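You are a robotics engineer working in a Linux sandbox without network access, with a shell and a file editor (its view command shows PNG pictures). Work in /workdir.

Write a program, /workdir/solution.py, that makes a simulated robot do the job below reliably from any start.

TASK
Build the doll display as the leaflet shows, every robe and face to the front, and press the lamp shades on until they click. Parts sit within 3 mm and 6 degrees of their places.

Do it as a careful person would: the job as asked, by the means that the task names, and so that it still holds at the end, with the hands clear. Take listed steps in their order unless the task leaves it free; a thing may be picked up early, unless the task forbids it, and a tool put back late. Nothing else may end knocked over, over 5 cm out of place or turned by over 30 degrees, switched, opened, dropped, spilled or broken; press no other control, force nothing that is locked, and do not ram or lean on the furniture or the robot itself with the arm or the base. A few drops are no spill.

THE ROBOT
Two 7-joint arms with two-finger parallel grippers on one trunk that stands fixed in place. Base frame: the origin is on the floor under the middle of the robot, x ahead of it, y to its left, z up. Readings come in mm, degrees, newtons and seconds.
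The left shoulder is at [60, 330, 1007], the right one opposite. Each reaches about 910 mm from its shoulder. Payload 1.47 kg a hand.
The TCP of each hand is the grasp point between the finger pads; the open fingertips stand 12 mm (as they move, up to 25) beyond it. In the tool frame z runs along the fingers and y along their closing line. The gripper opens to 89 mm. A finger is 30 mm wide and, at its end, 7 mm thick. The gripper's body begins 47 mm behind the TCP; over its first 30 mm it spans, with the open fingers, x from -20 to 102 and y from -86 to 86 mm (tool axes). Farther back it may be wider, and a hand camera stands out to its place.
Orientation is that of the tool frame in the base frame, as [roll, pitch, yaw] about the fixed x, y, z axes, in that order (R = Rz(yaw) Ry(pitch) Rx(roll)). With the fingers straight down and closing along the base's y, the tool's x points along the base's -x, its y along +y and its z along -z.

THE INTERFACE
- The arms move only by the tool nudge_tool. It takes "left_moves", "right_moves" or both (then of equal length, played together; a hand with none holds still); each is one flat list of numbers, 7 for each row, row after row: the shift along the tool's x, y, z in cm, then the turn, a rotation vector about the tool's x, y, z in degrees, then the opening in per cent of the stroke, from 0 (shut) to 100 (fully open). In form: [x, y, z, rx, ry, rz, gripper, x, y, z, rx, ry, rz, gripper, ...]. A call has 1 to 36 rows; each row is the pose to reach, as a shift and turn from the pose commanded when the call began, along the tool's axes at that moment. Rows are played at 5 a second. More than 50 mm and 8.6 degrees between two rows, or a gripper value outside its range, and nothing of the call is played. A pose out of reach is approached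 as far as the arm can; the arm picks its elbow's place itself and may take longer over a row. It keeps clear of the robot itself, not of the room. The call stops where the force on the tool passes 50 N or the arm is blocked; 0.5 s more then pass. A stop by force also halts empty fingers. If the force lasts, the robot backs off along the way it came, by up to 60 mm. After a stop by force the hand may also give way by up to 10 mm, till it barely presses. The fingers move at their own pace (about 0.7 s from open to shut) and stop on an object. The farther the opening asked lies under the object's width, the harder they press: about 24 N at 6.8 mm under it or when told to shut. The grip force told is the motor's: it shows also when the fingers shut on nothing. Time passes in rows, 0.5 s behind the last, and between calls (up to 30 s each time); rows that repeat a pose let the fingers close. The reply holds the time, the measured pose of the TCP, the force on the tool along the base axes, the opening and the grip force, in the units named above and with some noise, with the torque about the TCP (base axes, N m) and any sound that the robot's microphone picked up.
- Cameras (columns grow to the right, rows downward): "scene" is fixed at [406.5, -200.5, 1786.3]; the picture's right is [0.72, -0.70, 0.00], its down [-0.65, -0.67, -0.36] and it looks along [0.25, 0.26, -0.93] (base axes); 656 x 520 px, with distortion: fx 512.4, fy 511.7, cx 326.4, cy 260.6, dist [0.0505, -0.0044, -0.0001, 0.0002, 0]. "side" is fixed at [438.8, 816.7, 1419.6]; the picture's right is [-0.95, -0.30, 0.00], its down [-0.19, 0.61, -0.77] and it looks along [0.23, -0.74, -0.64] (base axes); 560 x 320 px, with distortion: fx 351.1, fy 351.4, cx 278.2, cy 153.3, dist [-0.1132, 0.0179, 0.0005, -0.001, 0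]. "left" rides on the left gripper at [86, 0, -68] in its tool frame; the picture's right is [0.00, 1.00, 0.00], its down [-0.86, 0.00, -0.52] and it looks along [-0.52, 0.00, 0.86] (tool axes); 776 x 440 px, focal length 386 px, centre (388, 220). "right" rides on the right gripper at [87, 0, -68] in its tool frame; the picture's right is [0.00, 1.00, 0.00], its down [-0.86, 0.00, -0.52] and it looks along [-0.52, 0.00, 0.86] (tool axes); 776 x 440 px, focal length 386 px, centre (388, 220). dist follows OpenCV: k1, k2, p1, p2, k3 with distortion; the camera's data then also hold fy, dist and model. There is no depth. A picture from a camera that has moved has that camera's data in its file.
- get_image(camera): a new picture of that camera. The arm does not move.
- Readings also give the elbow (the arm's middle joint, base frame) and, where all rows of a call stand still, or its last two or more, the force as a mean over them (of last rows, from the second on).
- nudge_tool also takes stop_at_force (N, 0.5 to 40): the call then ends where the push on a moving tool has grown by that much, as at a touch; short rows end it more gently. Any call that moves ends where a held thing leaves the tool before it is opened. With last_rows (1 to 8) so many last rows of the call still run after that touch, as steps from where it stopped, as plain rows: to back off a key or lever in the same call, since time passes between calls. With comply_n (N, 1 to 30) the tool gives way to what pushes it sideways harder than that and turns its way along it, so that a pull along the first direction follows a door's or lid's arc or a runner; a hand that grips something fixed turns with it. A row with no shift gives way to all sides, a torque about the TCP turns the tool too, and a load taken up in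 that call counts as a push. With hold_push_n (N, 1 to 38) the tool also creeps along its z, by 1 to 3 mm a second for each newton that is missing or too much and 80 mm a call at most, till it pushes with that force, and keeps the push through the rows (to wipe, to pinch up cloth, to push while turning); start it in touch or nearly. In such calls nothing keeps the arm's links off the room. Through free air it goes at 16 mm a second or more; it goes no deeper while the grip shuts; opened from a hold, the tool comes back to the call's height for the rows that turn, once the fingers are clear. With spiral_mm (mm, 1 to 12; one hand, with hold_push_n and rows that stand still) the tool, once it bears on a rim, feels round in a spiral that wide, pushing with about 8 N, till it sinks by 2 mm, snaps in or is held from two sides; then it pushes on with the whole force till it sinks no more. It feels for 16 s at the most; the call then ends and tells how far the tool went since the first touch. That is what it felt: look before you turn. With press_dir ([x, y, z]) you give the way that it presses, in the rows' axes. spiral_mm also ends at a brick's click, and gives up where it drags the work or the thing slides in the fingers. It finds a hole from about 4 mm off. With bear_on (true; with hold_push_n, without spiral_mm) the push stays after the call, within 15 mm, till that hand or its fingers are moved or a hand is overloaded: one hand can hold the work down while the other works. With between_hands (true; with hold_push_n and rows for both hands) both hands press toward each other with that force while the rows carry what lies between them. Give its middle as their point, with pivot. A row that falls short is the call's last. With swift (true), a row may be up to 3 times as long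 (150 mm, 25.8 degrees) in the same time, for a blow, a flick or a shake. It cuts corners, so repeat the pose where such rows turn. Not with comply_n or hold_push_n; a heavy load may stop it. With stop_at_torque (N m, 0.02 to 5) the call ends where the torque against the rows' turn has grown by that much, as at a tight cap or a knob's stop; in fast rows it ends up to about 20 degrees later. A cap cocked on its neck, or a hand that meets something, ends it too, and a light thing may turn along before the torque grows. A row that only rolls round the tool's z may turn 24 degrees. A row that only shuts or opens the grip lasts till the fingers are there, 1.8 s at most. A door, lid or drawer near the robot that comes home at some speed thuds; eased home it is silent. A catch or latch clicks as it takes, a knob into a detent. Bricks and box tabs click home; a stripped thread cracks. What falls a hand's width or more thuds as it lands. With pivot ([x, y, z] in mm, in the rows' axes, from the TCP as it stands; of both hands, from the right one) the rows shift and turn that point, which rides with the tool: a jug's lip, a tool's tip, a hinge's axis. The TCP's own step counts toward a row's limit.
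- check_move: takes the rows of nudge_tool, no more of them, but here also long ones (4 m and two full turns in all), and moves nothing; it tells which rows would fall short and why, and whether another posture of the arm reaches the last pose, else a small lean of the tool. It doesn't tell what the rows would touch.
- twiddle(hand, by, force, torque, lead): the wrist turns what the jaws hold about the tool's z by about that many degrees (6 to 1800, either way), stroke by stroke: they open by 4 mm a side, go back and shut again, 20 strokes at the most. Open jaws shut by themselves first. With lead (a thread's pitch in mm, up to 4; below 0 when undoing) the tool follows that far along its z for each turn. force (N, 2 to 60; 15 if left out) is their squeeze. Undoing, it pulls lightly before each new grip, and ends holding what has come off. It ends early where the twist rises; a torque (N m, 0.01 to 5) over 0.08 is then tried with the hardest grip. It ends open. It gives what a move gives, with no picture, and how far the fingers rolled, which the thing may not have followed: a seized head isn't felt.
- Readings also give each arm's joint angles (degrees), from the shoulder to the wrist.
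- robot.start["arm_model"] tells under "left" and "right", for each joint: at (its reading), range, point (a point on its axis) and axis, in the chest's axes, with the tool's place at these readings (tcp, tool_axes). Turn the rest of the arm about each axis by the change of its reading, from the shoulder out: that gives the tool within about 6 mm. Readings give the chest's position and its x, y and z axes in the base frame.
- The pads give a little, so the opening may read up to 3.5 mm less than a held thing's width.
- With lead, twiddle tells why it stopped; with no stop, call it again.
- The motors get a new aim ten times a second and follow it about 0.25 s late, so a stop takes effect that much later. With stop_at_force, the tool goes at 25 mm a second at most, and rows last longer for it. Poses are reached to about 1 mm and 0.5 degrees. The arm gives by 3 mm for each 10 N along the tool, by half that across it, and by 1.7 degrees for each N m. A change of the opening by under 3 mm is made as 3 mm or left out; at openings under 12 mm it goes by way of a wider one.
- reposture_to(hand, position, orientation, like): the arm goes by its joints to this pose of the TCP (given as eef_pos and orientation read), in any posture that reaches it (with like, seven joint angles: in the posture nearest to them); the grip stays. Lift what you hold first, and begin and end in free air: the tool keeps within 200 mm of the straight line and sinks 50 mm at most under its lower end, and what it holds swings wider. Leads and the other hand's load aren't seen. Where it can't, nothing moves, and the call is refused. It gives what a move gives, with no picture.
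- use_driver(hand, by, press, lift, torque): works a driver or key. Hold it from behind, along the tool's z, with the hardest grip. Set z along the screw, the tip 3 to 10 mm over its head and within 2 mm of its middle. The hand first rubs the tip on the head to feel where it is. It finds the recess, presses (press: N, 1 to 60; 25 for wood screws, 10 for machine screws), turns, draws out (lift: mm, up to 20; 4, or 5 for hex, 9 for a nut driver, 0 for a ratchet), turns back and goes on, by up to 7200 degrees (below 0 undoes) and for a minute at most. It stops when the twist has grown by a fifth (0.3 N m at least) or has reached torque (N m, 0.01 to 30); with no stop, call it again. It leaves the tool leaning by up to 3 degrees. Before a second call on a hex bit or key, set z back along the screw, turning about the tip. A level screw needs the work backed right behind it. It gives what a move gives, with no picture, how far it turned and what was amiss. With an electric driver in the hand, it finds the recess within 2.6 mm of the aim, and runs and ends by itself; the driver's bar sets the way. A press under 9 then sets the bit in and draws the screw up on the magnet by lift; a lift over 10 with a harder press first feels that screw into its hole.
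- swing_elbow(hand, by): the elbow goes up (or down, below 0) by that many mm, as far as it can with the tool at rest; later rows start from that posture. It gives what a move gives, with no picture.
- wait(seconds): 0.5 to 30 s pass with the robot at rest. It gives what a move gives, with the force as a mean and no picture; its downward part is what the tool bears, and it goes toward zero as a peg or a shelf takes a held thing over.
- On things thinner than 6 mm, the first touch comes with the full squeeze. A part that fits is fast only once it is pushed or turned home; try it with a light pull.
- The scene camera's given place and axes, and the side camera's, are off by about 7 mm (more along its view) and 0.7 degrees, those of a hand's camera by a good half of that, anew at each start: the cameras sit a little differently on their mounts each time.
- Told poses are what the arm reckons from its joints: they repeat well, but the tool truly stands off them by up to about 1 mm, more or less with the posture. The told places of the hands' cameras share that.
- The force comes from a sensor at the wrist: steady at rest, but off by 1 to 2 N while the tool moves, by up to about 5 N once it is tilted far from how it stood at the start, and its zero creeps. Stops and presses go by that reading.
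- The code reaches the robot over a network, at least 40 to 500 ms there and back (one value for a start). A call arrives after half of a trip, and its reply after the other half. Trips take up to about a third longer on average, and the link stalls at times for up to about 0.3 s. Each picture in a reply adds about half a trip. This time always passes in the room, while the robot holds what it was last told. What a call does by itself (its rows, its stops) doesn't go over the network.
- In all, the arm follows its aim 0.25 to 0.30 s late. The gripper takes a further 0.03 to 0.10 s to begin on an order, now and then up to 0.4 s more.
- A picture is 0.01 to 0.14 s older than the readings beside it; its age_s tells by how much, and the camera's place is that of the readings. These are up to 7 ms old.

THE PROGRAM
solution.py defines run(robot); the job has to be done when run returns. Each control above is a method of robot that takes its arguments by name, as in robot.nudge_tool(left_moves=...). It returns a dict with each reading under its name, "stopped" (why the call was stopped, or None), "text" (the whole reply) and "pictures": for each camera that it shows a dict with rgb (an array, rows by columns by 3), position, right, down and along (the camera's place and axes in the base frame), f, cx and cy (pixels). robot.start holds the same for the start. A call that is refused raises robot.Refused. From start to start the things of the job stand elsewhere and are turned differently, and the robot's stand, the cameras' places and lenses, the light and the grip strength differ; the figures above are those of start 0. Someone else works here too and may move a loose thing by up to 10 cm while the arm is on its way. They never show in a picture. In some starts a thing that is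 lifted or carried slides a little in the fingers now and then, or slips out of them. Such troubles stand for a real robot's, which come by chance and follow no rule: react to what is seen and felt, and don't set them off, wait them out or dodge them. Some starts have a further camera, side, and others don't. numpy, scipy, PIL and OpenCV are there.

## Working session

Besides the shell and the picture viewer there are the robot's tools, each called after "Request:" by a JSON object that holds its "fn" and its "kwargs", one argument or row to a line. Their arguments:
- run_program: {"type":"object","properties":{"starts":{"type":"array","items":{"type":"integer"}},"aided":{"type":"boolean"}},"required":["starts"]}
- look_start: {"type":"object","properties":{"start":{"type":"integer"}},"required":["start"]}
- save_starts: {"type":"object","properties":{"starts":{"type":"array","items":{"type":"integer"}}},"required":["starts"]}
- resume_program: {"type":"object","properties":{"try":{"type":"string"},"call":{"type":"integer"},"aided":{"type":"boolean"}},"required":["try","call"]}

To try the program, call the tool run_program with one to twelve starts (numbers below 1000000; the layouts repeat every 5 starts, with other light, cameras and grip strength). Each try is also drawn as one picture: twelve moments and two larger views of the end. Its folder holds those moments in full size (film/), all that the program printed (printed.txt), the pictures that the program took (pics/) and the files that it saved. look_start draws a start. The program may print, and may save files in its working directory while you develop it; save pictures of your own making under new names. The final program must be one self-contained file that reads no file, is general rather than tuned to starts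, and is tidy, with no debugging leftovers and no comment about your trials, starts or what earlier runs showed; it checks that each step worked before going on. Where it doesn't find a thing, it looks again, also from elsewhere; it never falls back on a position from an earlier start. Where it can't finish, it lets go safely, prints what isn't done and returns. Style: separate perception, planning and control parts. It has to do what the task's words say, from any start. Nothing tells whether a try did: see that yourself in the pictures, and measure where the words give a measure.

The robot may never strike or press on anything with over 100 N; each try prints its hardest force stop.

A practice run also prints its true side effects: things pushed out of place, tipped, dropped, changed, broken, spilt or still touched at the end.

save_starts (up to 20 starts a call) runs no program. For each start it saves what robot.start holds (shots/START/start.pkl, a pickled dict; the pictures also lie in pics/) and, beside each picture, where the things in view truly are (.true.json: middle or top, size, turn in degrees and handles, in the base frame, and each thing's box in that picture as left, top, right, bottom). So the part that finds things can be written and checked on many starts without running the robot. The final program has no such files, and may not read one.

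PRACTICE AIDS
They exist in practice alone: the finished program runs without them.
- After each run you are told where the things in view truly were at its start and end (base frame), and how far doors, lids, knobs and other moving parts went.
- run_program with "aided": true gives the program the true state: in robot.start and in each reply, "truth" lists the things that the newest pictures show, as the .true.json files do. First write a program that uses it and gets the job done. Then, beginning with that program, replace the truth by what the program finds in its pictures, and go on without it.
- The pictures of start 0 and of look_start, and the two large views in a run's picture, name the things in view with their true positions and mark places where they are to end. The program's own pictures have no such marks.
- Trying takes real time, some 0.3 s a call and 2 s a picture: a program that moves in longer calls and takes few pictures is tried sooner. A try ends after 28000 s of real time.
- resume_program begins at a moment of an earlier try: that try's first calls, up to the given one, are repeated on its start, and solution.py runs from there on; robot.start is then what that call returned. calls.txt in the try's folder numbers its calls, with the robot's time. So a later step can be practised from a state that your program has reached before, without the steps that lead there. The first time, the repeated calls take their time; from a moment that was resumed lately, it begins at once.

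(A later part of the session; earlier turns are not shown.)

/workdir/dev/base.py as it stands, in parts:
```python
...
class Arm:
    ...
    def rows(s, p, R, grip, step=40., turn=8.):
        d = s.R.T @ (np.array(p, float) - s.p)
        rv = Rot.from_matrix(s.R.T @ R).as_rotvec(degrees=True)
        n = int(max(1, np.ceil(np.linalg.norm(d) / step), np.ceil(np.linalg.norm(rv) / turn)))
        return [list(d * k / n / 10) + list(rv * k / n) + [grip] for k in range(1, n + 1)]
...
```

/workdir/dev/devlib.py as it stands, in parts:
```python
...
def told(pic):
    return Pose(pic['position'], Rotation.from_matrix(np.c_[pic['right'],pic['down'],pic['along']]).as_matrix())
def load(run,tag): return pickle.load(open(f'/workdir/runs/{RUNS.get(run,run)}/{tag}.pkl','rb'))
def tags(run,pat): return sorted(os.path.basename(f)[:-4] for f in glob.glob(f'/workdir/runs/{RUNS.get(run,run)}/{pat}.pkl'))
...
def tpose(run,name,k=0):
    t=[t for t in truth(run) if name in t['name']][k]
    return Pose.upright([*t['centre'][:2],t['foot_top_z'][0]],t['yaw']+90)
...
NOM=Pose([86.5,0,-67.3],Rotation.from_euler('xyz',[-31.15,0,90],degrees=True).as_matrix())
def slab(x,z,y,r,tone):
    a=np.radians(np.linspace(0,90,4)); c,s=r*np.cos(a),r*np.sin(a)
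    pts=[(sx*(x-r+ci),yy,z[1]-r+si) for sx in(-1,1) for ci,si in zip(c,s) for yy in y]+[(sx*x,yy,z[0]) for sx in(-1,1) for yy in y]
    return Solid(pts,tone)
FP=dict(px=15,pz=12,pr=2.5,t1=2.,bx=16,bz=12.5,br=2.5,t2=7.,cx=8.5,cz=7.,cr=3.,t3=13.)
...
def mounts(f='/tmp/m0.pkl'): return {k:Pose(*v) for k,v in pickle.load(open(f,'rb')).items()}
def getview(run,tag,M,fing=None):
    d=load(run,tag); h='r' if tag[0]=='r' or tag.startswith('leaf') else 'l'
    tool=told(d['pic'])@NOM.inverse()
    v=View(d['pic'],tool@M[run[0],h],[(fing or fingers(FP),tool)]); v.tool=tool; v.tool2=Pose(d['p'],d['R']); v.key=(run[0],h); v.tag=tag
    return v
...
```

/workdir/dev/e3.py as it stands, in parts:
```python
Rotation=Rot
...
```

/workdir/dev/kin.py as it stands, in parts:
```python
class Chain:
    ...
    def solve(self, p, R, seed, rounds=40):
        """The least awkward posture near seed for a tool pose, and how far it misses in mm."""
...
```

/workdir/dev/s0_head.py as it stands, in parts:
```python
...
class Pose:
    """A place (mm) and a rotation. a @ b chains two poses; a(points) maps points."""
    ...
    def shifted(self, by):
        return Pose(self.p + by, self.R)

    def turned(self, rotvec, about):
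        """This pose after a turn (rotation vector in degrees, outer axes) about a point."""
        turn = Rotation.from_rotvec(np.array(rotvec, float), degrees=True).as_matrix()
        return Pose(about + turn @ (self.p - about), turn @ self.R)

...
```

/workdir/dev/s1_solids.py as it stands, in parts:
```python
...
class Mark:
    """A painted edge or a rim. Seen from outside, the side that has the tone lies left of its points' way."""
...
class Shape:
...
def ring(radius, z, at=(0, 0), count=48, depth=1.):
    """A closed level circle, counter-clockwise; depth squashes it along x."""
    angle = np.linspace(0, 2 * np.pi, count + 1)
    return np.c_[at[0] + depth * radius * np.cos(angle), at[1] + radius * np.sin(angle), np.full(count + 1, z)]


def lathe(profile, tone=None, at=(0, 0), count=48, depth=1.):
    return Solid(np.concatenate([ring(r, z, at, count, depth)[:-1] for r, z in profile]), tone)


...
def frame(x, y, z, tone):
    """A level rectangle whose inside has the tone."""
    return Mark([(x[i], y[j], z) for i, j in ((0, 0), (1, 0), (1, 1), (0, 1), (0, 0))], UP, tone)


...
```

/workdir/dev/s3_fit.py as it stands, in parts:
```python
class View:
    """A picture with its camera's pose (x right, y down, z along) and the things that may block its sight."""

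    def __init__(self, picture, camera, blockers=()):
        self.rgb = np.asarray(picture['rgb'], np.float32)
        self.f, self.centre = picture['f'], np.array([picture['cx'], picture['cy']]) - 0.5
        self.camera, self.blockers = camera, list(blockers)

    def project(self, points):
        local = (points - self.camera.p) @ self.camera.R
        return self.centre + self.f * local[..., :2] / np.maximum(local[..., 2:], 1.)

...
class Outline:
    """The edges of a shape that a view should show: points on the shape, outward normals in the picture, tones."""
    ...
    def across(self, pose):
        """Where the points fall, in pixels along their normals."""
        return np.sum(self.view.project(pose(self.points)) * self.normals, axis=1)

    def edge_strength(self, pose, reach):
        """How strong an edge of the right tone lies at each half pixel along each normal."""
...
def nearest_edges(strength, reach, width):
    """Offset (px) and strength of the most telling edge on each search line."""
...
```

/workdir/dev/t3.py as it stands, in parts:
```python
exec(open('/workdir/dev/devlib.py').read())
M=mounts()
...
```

View /tmp/a.png

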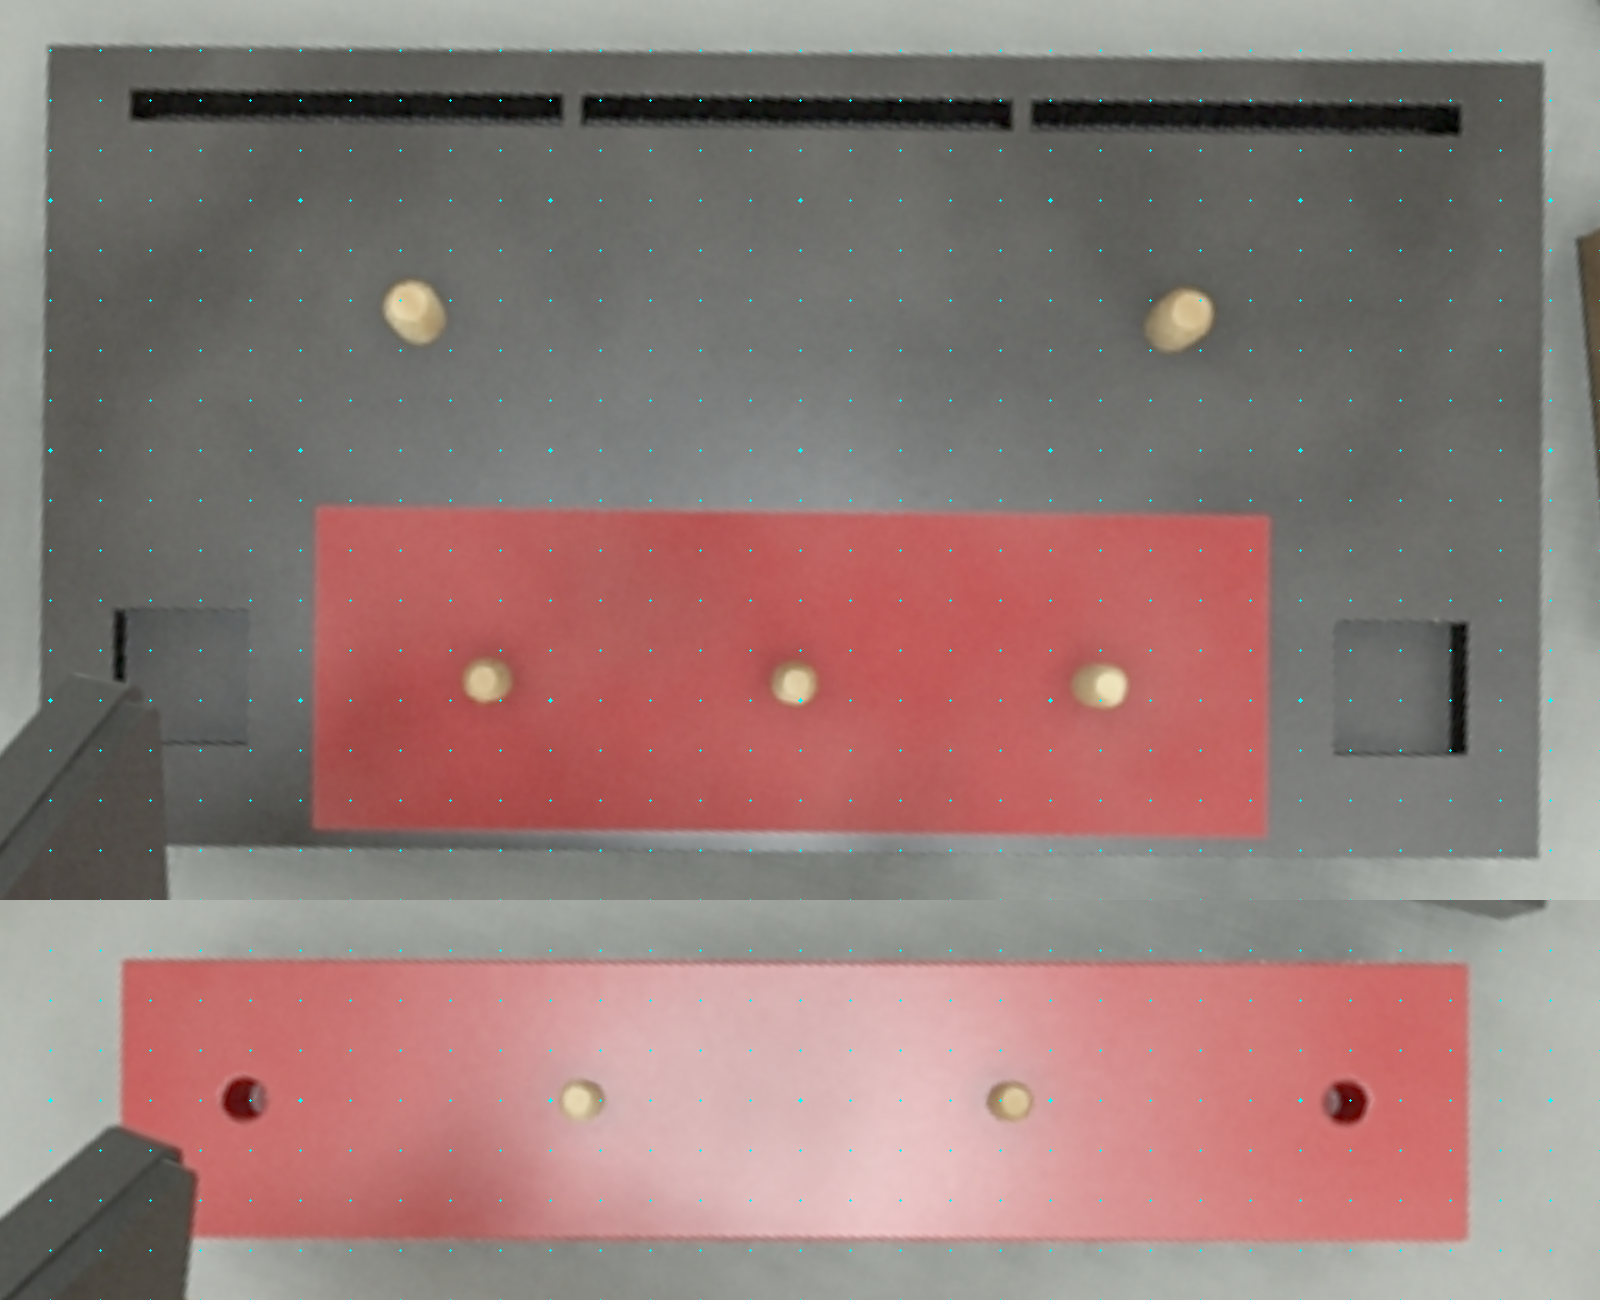

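```bash
cd /workdir; cat > dev/ba.py <<'E'
exec(open('/workdir/dev/devlib.py').read())
import scipy.sparse as sp, scipy.sparse.linalg as spl
def mv(pose,d,about=None):
    return pose.turned(d[3:],pose.p if about is None else about).shifted(d[:3])
def local(d): return Pose(d[:3],Rotation.from_rotvec(np.array(d[3:]),degrees=True).as_matrix())
class BA:
    """vars: name -> [value array, prior mean, sigma]; obs: dict(shape=fn(P), pname, pose=fn(vals), cam=fn(vals), deps, view, blockers)"""
    def __init__(s): s.v={}; s.obs=[]; s.keys={}
    def var(s,n,val,sig): val=np.array(val,float); s.v[n]=[val,val.copy(),np.broadcast_to(np.array(sig,float),val.shape).copy()]
    def shapevar(s,n,P,sig): s.keys[n]=list(P); s.var(n,list(P.values()),[sig.get(k,sig.get('*',2)) for k in P])
    def P(s,n,val=None): return dict(zip(s.keys[n],s.v[n][0] if val is None else val))
    def step(s,width,makers,w0=1.):
        off={};n=0
        for k,v in s.v.items(): off[k]=n; n+=len(v[0])
        vals={k:v[0] for k,v in s.v.items()}
        shp={k:mk(s.P(k)) for k,mk in makers.items()}
        dsh={k:[(mk(s.P(k,vals[k]+1e-3*e)).points-shp[k].points)*1e3 for e in np.eye(len(vals[k]))] for k,mk in makers.items()}
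        H=np.zeros((n,n)); g=np.zeros(n); stats=[]
        for o in s.obs:
            v=o['view']; v.camera=o['cam'](vals); pose=o['pose'](vals); S=shp[o['shape']]
            ol=Outline(S,pose,v,o.get('blockers',()),o.get('spacing',3.)); o['ol']=ol; o['at']=pose
            if len(ol.points)<5: o['rms']=0; o['met']=0; continue
            r,st=nearest_edges(ol.edge_strength(pose,6),6,1.5*width)
            base=ol.across(pose); J=[];idx=[]
            for k in o['deps']:
                for i in range(len(vals[k])):
                    vv=dict(vals); vv[k]=vals[k].copy(); vv[k][i]+=1e-3
                    v.camera=o['cam'](vv); J.append((ol.across(o['pose'](vv))-base)*1e3); idx.append(off[k]+i)
            v.camera=o['cam'](vals)
            a,b,sh=ol.rows[:,0].astype(int),ol.rows[:,1].astype(int),ol.rows[:,2:3]
            for i,d in enumerate(dsh[o['shape']]):
                J.append((np.sum(v.project(pose(ol.points+1e-3*(d[a]*(1-sh)+d[b]*sh)))*ol.normals,1)-base)*1e3); idx.append(off[o['shape']]+i)
            if 'bias' in o: J.append(np.ones(len(r))); idx.append(off[o['bias']]); r=r-vals[o['bias']][0]
            J=np.array(J).T; w=w0*o.get('w',1)*st**2/(st**2+64)/(1+(r/width)**2)**2
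            H[np.ix_(idx,idx)]+=J.T@(w[:,None]*J); g[idx]+=J.T@(w*r)
            m=(abs(r)<1)&(st>3); o['met']=m.mean(); o['rms']=np.sqrt(np.mean(r[m]**2)) if m.any() else 0; o['res']=(r,m); stats.append((o['met'],o['rms']))
        for k,(val,mu,sig) in s.v.items():
            i=off[k]+np.arange(len(val)); H[i,i]+=1/sig**2; g[i]+=(mu-val)/sig**2
        d=np.linalg.solve(H,g); s.sd=np.sqrt(np.diag(np.linalg.inv(H))); s.off=off
        for k in s.v: s.v[k][0]=s.v[k][0]+d[off[k]:off[k]+len(s.v[k][0])]
        return np.mean(stats,0)
    def show(s,k): print(k,' '.join('%s=%.2f(%.2f)'%(a,b,c) for (a,b),c in zip(s.P(k).items(),s.sd[s.off[k]:])))
def peg(r,rt,h,hc,z,at): return lathe([(r,z),(r,z+h-hc),(rt,z+h)],GOLD,at,24)
def dais(P):
    z=P['h']
    S=[box((-80,80),(-150,150),(0,z))]
    S+=[peg(P['fr'],P['frt'],P['fh'],P['fc'],z,(P['fx'],k*P['fy'])) for k in(-1,0,1)]+[peg(P['br'],P['brt'],P['bh'],P['bc'],z,(P['bx'],k*P['by'])) for k in(-1,1)]
    Mk=[frame((P['m0'],P['m1']),(-P['my'],P['my']),z+P['mt'],RED),frame((-P['L'],P['L']),(-P['W'],P['W']),z,ANY)]
    Mk+=[frame((P['sx']-P['sw'],P['sx']+P['sw']),(k*P['sp']-P['sl'],k*P['sp']+P['sl']),z,DARK) for k in(-1,0,1)]
    Mk+=[frame((P['qx']-P['qw'],P['qx']+P['qw']),(k*P['qy']-P['qw'],k*P['qy']+P['qw']),z,ANY) for k in(-1,1)]
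    return Shape(S,Mk)
DP=dict(h=18,L=80,W=150,fr=4.5,frt=3,fh=12,fc=4,fx=-46,fy=60,br=5,brt=3.3,bh=13,bc=4,bx=26,by=75,m0=-76,m1=-12,my=95,mt=.3,sx=68,sw=3.3,sp=90,sl=43.3,qx=-46,qy=122,qw=13.3)
def stepshape(P):
    z=P['h']
    return Shape([box((-P['L'],P['L']),(-P['W'],P['W']),(0,z),RED)]+[peg(P['fr'],P['frt'],P['fh'],P['fc'],z,(P['fx'],k*P['fy'])) for k in(-1,1)],
       [Mark(ring(P['hr'],z,(P['hx'],k*P['hy']),24),UP,DARK) for k in(-1,1)]+[frame((-P['L'],P['L']),(-P['W'],P['W']),z,LIGHT)])
SP=dict(h=39,L=28,W=135,fr=4.5,frt=3,fh=12,fc=4,fx=0,fy=42,hr=4.4,hx=0,hy=110)
def fing2(P,w=44.4):
    S=[]
    for s in(-1,1):
        S+=[slab(P['px'],(-26,P['pz']),(s*(w+P['w']),s*(w+P['t1'])),P['pr'],DARK),slab(P['bx'],(-26,P['bz']),(s*(w+P['t1']),s*(w+P['t2'])),P['br'],DARK),slab(P['cx'],(-26,P['cz']),(s*(w+P['t2']),s*(w+P['t3'])),P['cr'],DARK)]
        S+=[box((-17,17),(s*(w+2),s*(w+22)),(-45,-21))]
        S+=[box((-10,17),(s*(w-.5),s*(w+3)),(-30,P['pz']*0+9))]
    return Shape(S)
FP2=dict(FP,w=0,t2=6.6,bz=12.2,cz=5)
E
cat > dev/t4.py <<'E'
exec(open('/workdir/dev/ba.py').read())
mode=sys.argv[1]; vs=float(sys.argv[2])
M=mounts(); B=BA()
B.shapevar('dais',DP,{'mt':.3}); B.shapevar('step',SP,{}); B.shapevar('fing',FP2,{})
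mk=dict(dais=dais,step=stepshape,fing=fing2)
for run in '01234':
    for h in 'lr':
        B.var(('m',run,h),np.zeros(6),[5,5,5,1,1,1])
        D=[load(run,t) for t in tags(run,h+'??')]
        pic=dict(D[0]['pic']); pic['rgb']=np.percentile([d['pic']['rgb'] for d in D],75,axis=0)
        B.var(('b',run,h),[0],.3)
        B.obs.append(dict(shape='fing',view=View(pic,NOM),cam=lambda V,k=(run,h):M[k]@local(V[('m',)+k]),pose=lambda V:Pose(),deps=[('m',run,h)],w=float(sys.argv[3]),name=(run,h,'fing'),bias=('b',run,h),spacing=2))
    for name,S in(('dais',dais(DP)),('step',stepshape(SP))):
        B.var((name,run),np.zeros(6),[3,3,2,.1,.1,2]); p0=tpose(run,name)
        for t in tags(run,'[lr][sdt]?')+tags(run,'rh?'):
            v=getview(run,t,M); bl=[(Shape([box((-3,3),(-43,43),(0,155))]),tpose(run,'leaf',k)) for k in range(3)]
            if len(Outline(S,p0,v,bl).points)<150: continue
            if ('v',run,t) not in B.v: B.var(('v',run,t),np.zeros(6),[vs]*3+[vs/8]*3)
            tool=v.tool if mode=='cam' else v.tool2
            B.obs.append(dict(shape=name,view=v,blockers=bl,cam=lambda V,k=v.key,tool=tool,kv=('v',run,t):mv(tool,V[kv])@M[k]@local(V[('m',)+k]),pose=lambda V,p0=p0,k=(name,run):mv(p0,V[k]),deps=[('m',)+v.key,(name,run),('v',run,t)],name=(run,t,name),spacing=5))
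for w in (4,3,3,2,2,1.5,1,1,.7,.7,.5,.5): r=B.step(w,mk)
print(r)
for k in mk: B.show(k)
out={}
for run in '01234':
    for h in 'lr':
        m=M[run,h]@local(B.v['m',run,h][0]); out[run,h]=(m.p,m.R)
        E=np.array([v[0] for k,v in B.v.items() if k[0]=='v' and k[1]==run and k[2][0]==h])
        print(run,h,'dm',B.v['m',run,h][0],'bias',B.v['b',run,h][0],'view mean',E.mean(0),'sd',E.std(0))
    print('  dais',B.v['dais',run][0],'step',B.v['step',run][0])
print([('%.2f/%.2f'%(o['met'],o['rms'])) for o in B.obs if o['shape']=='fing'])
pickle.dump(out,open(f'/tmp/m_{mode}.pkl','wb')); pickle.dump({k:v[0] for k,v in B.v.items()},open(f'/tmp/ba_{mode}.pkl','wb'))
E
time python3 dev/t4.py cam 0.4 0.02; python3 dev/t4.py tool 0.4 0.02 | tail -16
```

```text
[0.89 0.3 ]
dais h=19.08(0.83) L=79.90(0.03) W=149.95(0.04) fr=3.02(0.11) frt=3.11(0.07) fh=11.14(0.18) fc=4.00(2.00) fx=-46.91(0.06) fy=60.01(0.10) br=4.89(0.03) brt=4.07(0.14) bh=10.96(0.23) bc=2.52(0.38) bx=25.93(0.04) by=75.04(0.04) m0=-76.09(0.03) m1=-11.76(0.02) my=95.24(0.03) mt=0.39(0.04) sx=68.03(0.02) sw=3.07(0.01) sp=90.03(0.07) sl=43.19(0.05) qx=-45.99(0.03) qy=122.01(0.04) qw=13.45(0.02)
step h=39.37(0.09) L=27.59(0.01) W=134.70(0.05) fr=2.34(0.10) frt=1.53(0.82) fh=13.49(1.35) fc=1.66(1.37) fx=0.10(0.14) fy=42.06(0.13) hr=4.50(0.04) hx=0.09(0.06) hy=110.02(0.07)
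fing px=15.78(0.45) pz=12.27(0.41) pr=2.59(1.31) t1=0.62(0.20) bx=15.80(0.43) bz=12.27(0.40) br=2.70(1.15) t2=7.09(0.36) cx=8.49(1.12) cz=4.95(1.38) cr=3.03(1.79) t3=13.47(0.84) w=1.68(0.76)
0 l dm [-0.5  -0.23 -1.11  0.22  0.19 -0.15] bias [0.03] view mean [ 0.03 -0.04 -0.01 -0.    0.    0.  ] sd [0.11 0.1  0.12 0.01 0.01 0.01]
0 r dm [ 1.9   0.32 -0.98  0.18 -0.8   0.26] bias [0.01] view mean [-0.04  0.05  0.01  0.    0.    0.  ] sd [0.06 0.08 0.14 0.01 0.01 0.01]
  dais [ 0.86  0.44  0.22 -0.   -0.03 -0.43] step [ 1.1   0.09 -0.2   0.02 -0.19 -0.02]
1 l dm [ 0.15 -1.   -0.39 -0.24 -0.1  -0.07] bias [0.02] view mean [ 0.05 -0.06 -0.03  0.    0.    0.  ] sd [0.21 0.11 0.13 0.02 0.02 0.01]
1 r dm [-0.26 -0.02 -1.8   0.01  0.02 -0.24] bias [-0.04] view mean [-0.05  0.06  0.03  0.   -0.    0.  ] sd [0.18 0.15 0.15 0.01 0.01 0.01]
  dais [-0.72  1.1   0.03 -0.04  0.05  0.46] step [-0.39  0.68 -0.07 -0.05 -0.06 -0.05]
2 l dm [ 0.73 -0.31 -0.53 -0.12 -0.43 -0.06] bias [-0.04] view mean [ 0.03  0.08 -0.01 -0.    0.01  0.  ] sd [0.17 0.25 0.17 0.02 0.02 0.02]
2 r dm [ 0.04 -1.36 -1.38 -0.24  0.03 -0.15] bias [0.02] view mean [-0.04 -0.08  0.01 -0.    0.    0.  ] sd [0.19 0.22 0.12 0.02 0.01 0.02]
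  dais [ 0.29  0.94  0.81  0.02 -0.1  -0.2 ] step [ 0.97  0.63  0.45  0.03 -0.26  0.05]
3 l dm [ 0.82 -0.43  0.06 -0.   -0.42 -0.11] bias [0.02] view mean [ 0.02 -0.07 -0.03 -0.    0.01  0.  ] sd [0.15 0.17 0.15 0.02 0.02 0.01]
3 r dm [-0.33 -0.47 -1.7   0.    0.   -0.22] bias [-0.03] view mean [-0.02  0.07  0.03  0.   -0.    0.  ] sd [0.14 0.19 0.19 0.02 0.01 0.01]
  dais [ 0.54 -0.88  0.   -0.01 -0.04 -0.44] step [ 0.79 -0.43 -0.38 -0.06 -0.17 -0.06]
4 l dm [ 0.71 -0.19 -0.51  0.04 -0.25  0.02] bias [0.04] view mean [ 0.07 -0.07 -0.03 -0.   -0.    0.  ] sd [0.2  0.15 0.13 0.02 0.02 0.01]
4 r dm [-0.7  -0.44 -0.92 -0.11  0.28 -0.06] bias [-0.01] view mean [-0.06  0.06  0.03  0.    0.    0.  ] sd [0.18 0.19 0.15 0.02 0.01 0.02]
  dais [-0.3   1.19  0.01  0.02 -0.    0.03] step [-0.94  1.7  -0.43 -0.02 -0.08 -0.28]
['0.84/0.50', '0.89/0.29', '0.70/0.41', '0.51/0.33', '0.58/0.45', '0.48/0.56', '0.60/0.53', '0.67/0.50', '0.64/0.47', '0.80/0.26']
0 l dm [-0.45 -0.05 -1.68  0.22  0.16 -0.11] bias [-0.03] view mean [ 0.01 -0.02  0.01 -0.   -0.    0.  ] sd [0.14 0.11 0.12 0.01 0.01 0.03]
0 r dm [ 1.87  0.66 -1.05  0.2  -0.79  0.29] bias [-0.] view mean [-0.01  0.03 -0.01 -0.    0.   -0.  ] sd [0.17 0.16 0.14 0.02 0.02 0.02]
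  dais [-0.26 -0.32  0.34 -0.01 -0.02 -0.41] step [ 0.04 -0.72  0.16  0.03 -0.18 -0.01]
1 l dm [ 0.27 -0.74 -0.7  -0.25 -0.08  0.02] bias [0.04] view mean [ 0.01 -0.07 -0.02 -0.    0.01  0.  ] sd [0.22 0.15 0.18 0.02 0.02 0.03]
1 r dm [-0.18 -0.   -1.27  0.03  0.01 -0.14] bias [-0.01] view mean [-0.01  0.07  0.02  0.   -0.   -0.  ] sd [0.36 0.38 0.24 0.03 0.02 0.03]
  dais [-0.4   0.26 -0.23  0.01  0.03  0.42] step [ 0.   -0.05 -0.28 -0.02 -0.08 -0.07]
2 l dm [ 0.56 -0.55 -1.09 -0.12 -0.39  0.05] bias [0.02] view mean [ 0.03  0.13 -0.01  0.01  0.01  0.  ] sd [0.35 0.37 0.23 0.03 0.03 0.03]
2 r dm [ 0.64 -1.15 -1.91 -0.27  0.05 -0.02] bias [0.01] view mean [-0.03 -0.13  0.   -0.01  0.    0.  ] sd [0.32 0.29 0.15 0.02 0.02 0.04]
  dais [-0.45 -0.26  1.04  0.02 -0.05 -0.26] step [ 0.29 -0.31  0.9   0.04 -0.23 -0.02]
3 l dm [ 0.8  -0.37 -0.05 -0.03 -0.39  0.02] bias [-0.01] view mean [ 0.01 -0.04 -0.   -0.    0.01 -0.  ] sd [0.19 0.21 0.21 0.02 0.02 0.03]
3 r dm [-0.31 -0.22 -1.48 -0.04  0.06 -0.08] bias [-0.02] view mean [-0.01  0.04  0.   -0.   -0.    0.  ] sd [0.17 0.28 0.25 0.02 0.02 0.02]
  dais [-0.25 -0.39 -0.18  0.03 -0.05 -0.46] step [ 0.04  0.12 -0.39 -0.01 -0.17 -0.09]
4 l dm [ 0.78 -0.   -1.13  0.05 -0.25  0.08] bias [-0.01] view mean [ 0.01 -0.09 -0.01  0.    0.   -0.  ] sd [0.32 0.2  0.23 0.03 0.02 0.02]
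4 r dm [-0.66 -0.01 -1.01 -0.02  0.2  -0.04] bias [0.] view mean [-0.01  0.08  0.01  0.    0.   -0.  ] sd [0.31 0.35 0.21 0.03 0.02 0.03]
  dais [ 0.19 -0.15  0.25  0.02 -0.04 -0.06] step [-0.43  0.63 -0.17 -0.04 -0.09 -0.36]
['0.72/0.46', '0.89/0.37', '0.83/0.44', '0.69/0.40', '0.44/0.71', '0.18/0.50', '0.57/0.49', '0.82/0.48', '0.79/0.43', '0.76/0.57']
real	0m16.878s
user	0m29.613s
sys	0m0.807s
```

```bash
cd /workdir; cat > dev/t1.py <<'E'
exec(open('/workdir/dev/devlib.py').read())
for run in '01234':
  A=[];b=[];H=[]
  for t in tags(run,'[lr]??'):
    d=load(run,t); tool=Pose(d['p'],d['R']); c=told(d['pic'])
    A.append(np.c_[tool.R,np.eye(3)*(t[0]=='l'),np.eye(3)*(t[0]=='r')]); b.append(c.p-tool.p)
  A=np.concatenate(A); b=np.concatenate(b)
  x=np.linalg.lstsq(A,b,rcond=None)[0]
  print(run,x,'res',(b-A@x).reshape(-1,3).std(0))
  if run in '02':
    print(np.array([told(load(run,t)['pic']).p-Pose(load(run,t)['p'],load(run,t)['R'])(NOM.p) for t in tags(run,'l??')]).T)
for i in range(6):
    d=pickle.load(open(f'shots/{i}/start.pkl','rb'))
    for h in('left','right'):
        tool=Pose(d[h+'_eef_pos'],Rotation.from_euler('xyz',d[h+'_orientation'],degrees=True).as_matrix())
        print(i,h,told(d['pictures'][h]).p-tool(NOM.p), np.array(d['arm_model'][h]['tcp'])+d['chest position']-tool.p)
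E
python3 dev/t1.py
```

```text
0 [ 86.42  -0.07 -67.58   0.81   0.85   0.14   0.93   0.49  -0.45] res [0.13 0.21 0.2 ]
[[ 0.35  0.86  0.42  0.63  0.52  0.84  0.46  0.53  0.65  0.75  0.78  0.6   0.45  0.42  0.89  0.66  0.42]
 [ 1.03  1.2   1.12  0.96  1.11  0.31  1.21  1.05  0.91  0.64  1.    0.97  0.96  0.82  0.97  1.22  0.56]
 [ 0.12  0.3   0.32  0.15  0.46  0.54  0.16  0.16  0.38  0.38  0.4   0.29  0.33  0.45  0.12  0.19 -0.11]]
1 [ 86.48   0.06 -67.76  -0.18   1.18   0.14   0.1    1.21  -0.5 ] res [0.4  0.37 0.38]
2 [ 86.57  -0.03 -67.73   0.46   1.04  -0.01   0.6    0.53  -0.37] res [0.29 0.37 0.2 ]
[[-0.38  0.29  0.33  0.54  0.65  0.16  0.27  0.33 -0.26  0.47  0.77  0.19  0.21]
 [ 0.95  1.58  1.34  1.89  0.69  1.12  1.49  0.55  0.9   1.    1.34  0.83  0.79]
 [ 0.52  0.3   0.52 -0.13  0.22  0.3   0.59  0.35  0.47  0.32  0.43  0.24  0.21]]
3 [ 86.62  -0.   -67.7    0.9   -0.17  -0.11   0.78  -0.44  -0.54] res [0.27 0.27 0.27]
4 [ 86.39  -0.09 -67.8   -0.57   0.94   0.12  -0.12   1.27  -0.45] res [0.29 0.34 0.3 ]
0 left [1.  1.  0.5] [ 0.4 -0.3  0.2]
0 right [1.  0.3 0.1] [ 0.4 -0.5  0.3]
1 left [-0.2   1.25  0.6 ] [ 0.2 -0.2  0. ]
1 right [0.12 1.07 0.15] [-0.4 -0.2  0.2]
2 left [0.2 0.7 0.8] [ 0.1 -0.3  0.4]
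2 right [ 0.52  0.8  -0.05] [0.1 0.  0.1]
3 left [ 0.8  -0.15  0.5 ] [-0.1 -0.2 -0.1]
3 right [ 0.5 -0.2  0. ] [-0.5 -0.3 -0.1]
4 left [-0.8  0.9  0.2] [-0.1  0.  -0.2]
4 right [-0.3  0.9 -0.3] [0. 0. 0.]
5 left [-0.2  1.1  0.6] [ 0.1 -0.2  0.1]
5 right [ 0.48  1.25 -0.55] [-0.2 -0.1 -0.2]
```

```bash
cd /workdir; ls -la . dev runs; wc -l dev/*.py
```

```text
.:
total 40
drwxr-xr-x  7 agent agent 4096 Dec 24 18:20 .
drwxr-xr-x 22 root  root  4096 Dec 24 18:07 ..
drwxr-xr-x  2 agent agent 4096 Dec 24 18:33 dev
drwxr-xr-x  2 agent agent 4096 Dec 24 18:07 pics
drwxr-xr-x  9 agent agent 4096 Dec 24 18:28 runs
drwxr-xr-x 22 agent agent 4096 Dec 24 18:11 shots
-rw-r--r--  1 agent agent 6996 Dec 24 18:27 solution.py
drwxr-xr-x  3 agent agent 4096 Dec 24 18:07 start0

dev:
total 84
drwxr-xr-x 2 agent agent  4096 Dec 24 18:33 .
drwxr-xr-x 7 agent agent  4096 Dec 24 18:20 ..
-rw-r--r-- 1 agent agent  4704 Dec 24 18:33 ba.py
-rw-r--r-- 1 agent agent  2351 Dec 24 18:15 base.py
-rw-r--r-- 1 agent agent  3916 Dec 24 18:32 devlib.py
-rw-r--r-- 1 agent agent  1920 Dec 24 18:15 e1.py
-rw-r--r-- 1 agent agent  2102 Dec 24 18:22 e2.py
-rw-r--r-- 1 agent agent  2051 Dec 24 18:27 e3.py
-rw-r--r-- 1 agent agent  2594 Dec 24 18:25 kin.py
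-rw-r--r-- 1 agent agent   497 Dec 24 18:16 mont.py
-rw-r--r-- 1 agent agent  1752 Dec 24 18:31 s0_head.py
-rw-r--r-- 1 agent agent  3277 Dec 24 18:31 s1_solids.py
-rw-r--r-- 1 agent agent 10129 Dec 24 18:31 s3_fit.py
-rw-r--r-- 1 agent agent   870 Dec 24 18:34 t1.py
-rw-r--r-- 1 agent agent   684 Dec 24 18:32 t2.py
-rw-r--r-- 1 agent agent   248 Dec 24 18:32 t3.py
-rw-r--r-- 1 agent agent  2155 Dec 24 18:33 t4.py
-rw-r--r-- 1 agent agent  1105 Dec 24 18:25 t_kin.py

runs:
total 36
drwxr-xr-x 9 agent agent 4096 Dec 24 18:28 .
drwxr-xr-x 7 agent agent 4096 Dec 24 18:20 ..
drwxr-xr-x 4 agent agent 4096 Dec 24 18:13 002_start0
drwxr-xr-x 4 agent agent 4096 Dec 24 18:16 003_start0
drwxr-xr-x 4 agent agent 4096 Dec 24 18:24 004_start0
drwxr-xr-x 4 agent agent 4096 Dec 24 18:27 005_start1
drwxr-xr-x 4 agent agent 4096 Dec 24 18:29 006_start2
drwxr-xr-x 4 agent agent 4096 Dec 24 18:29 006_start3
drwxr-xr-x 4 agent agent 4096 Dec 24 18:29 006_start4
   65 dev/ba.py
   49 dev/base.py
   59 dev/devlib.py
   34 dev/e1.py
   34 dev/e2.py
   37 dev/e3.py
   48 dev/kin.py
    9 dev/mont.py
   58 dev/s0_head.py
   74 dev/s1_solids.py
  189 dev/s3_fit.py
   16 dev/t1.py
   13 dev/t2.py
    5 dev/t3.py
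   32 dev/t4.py
   14 dev/t_kin.py
  736 total
```

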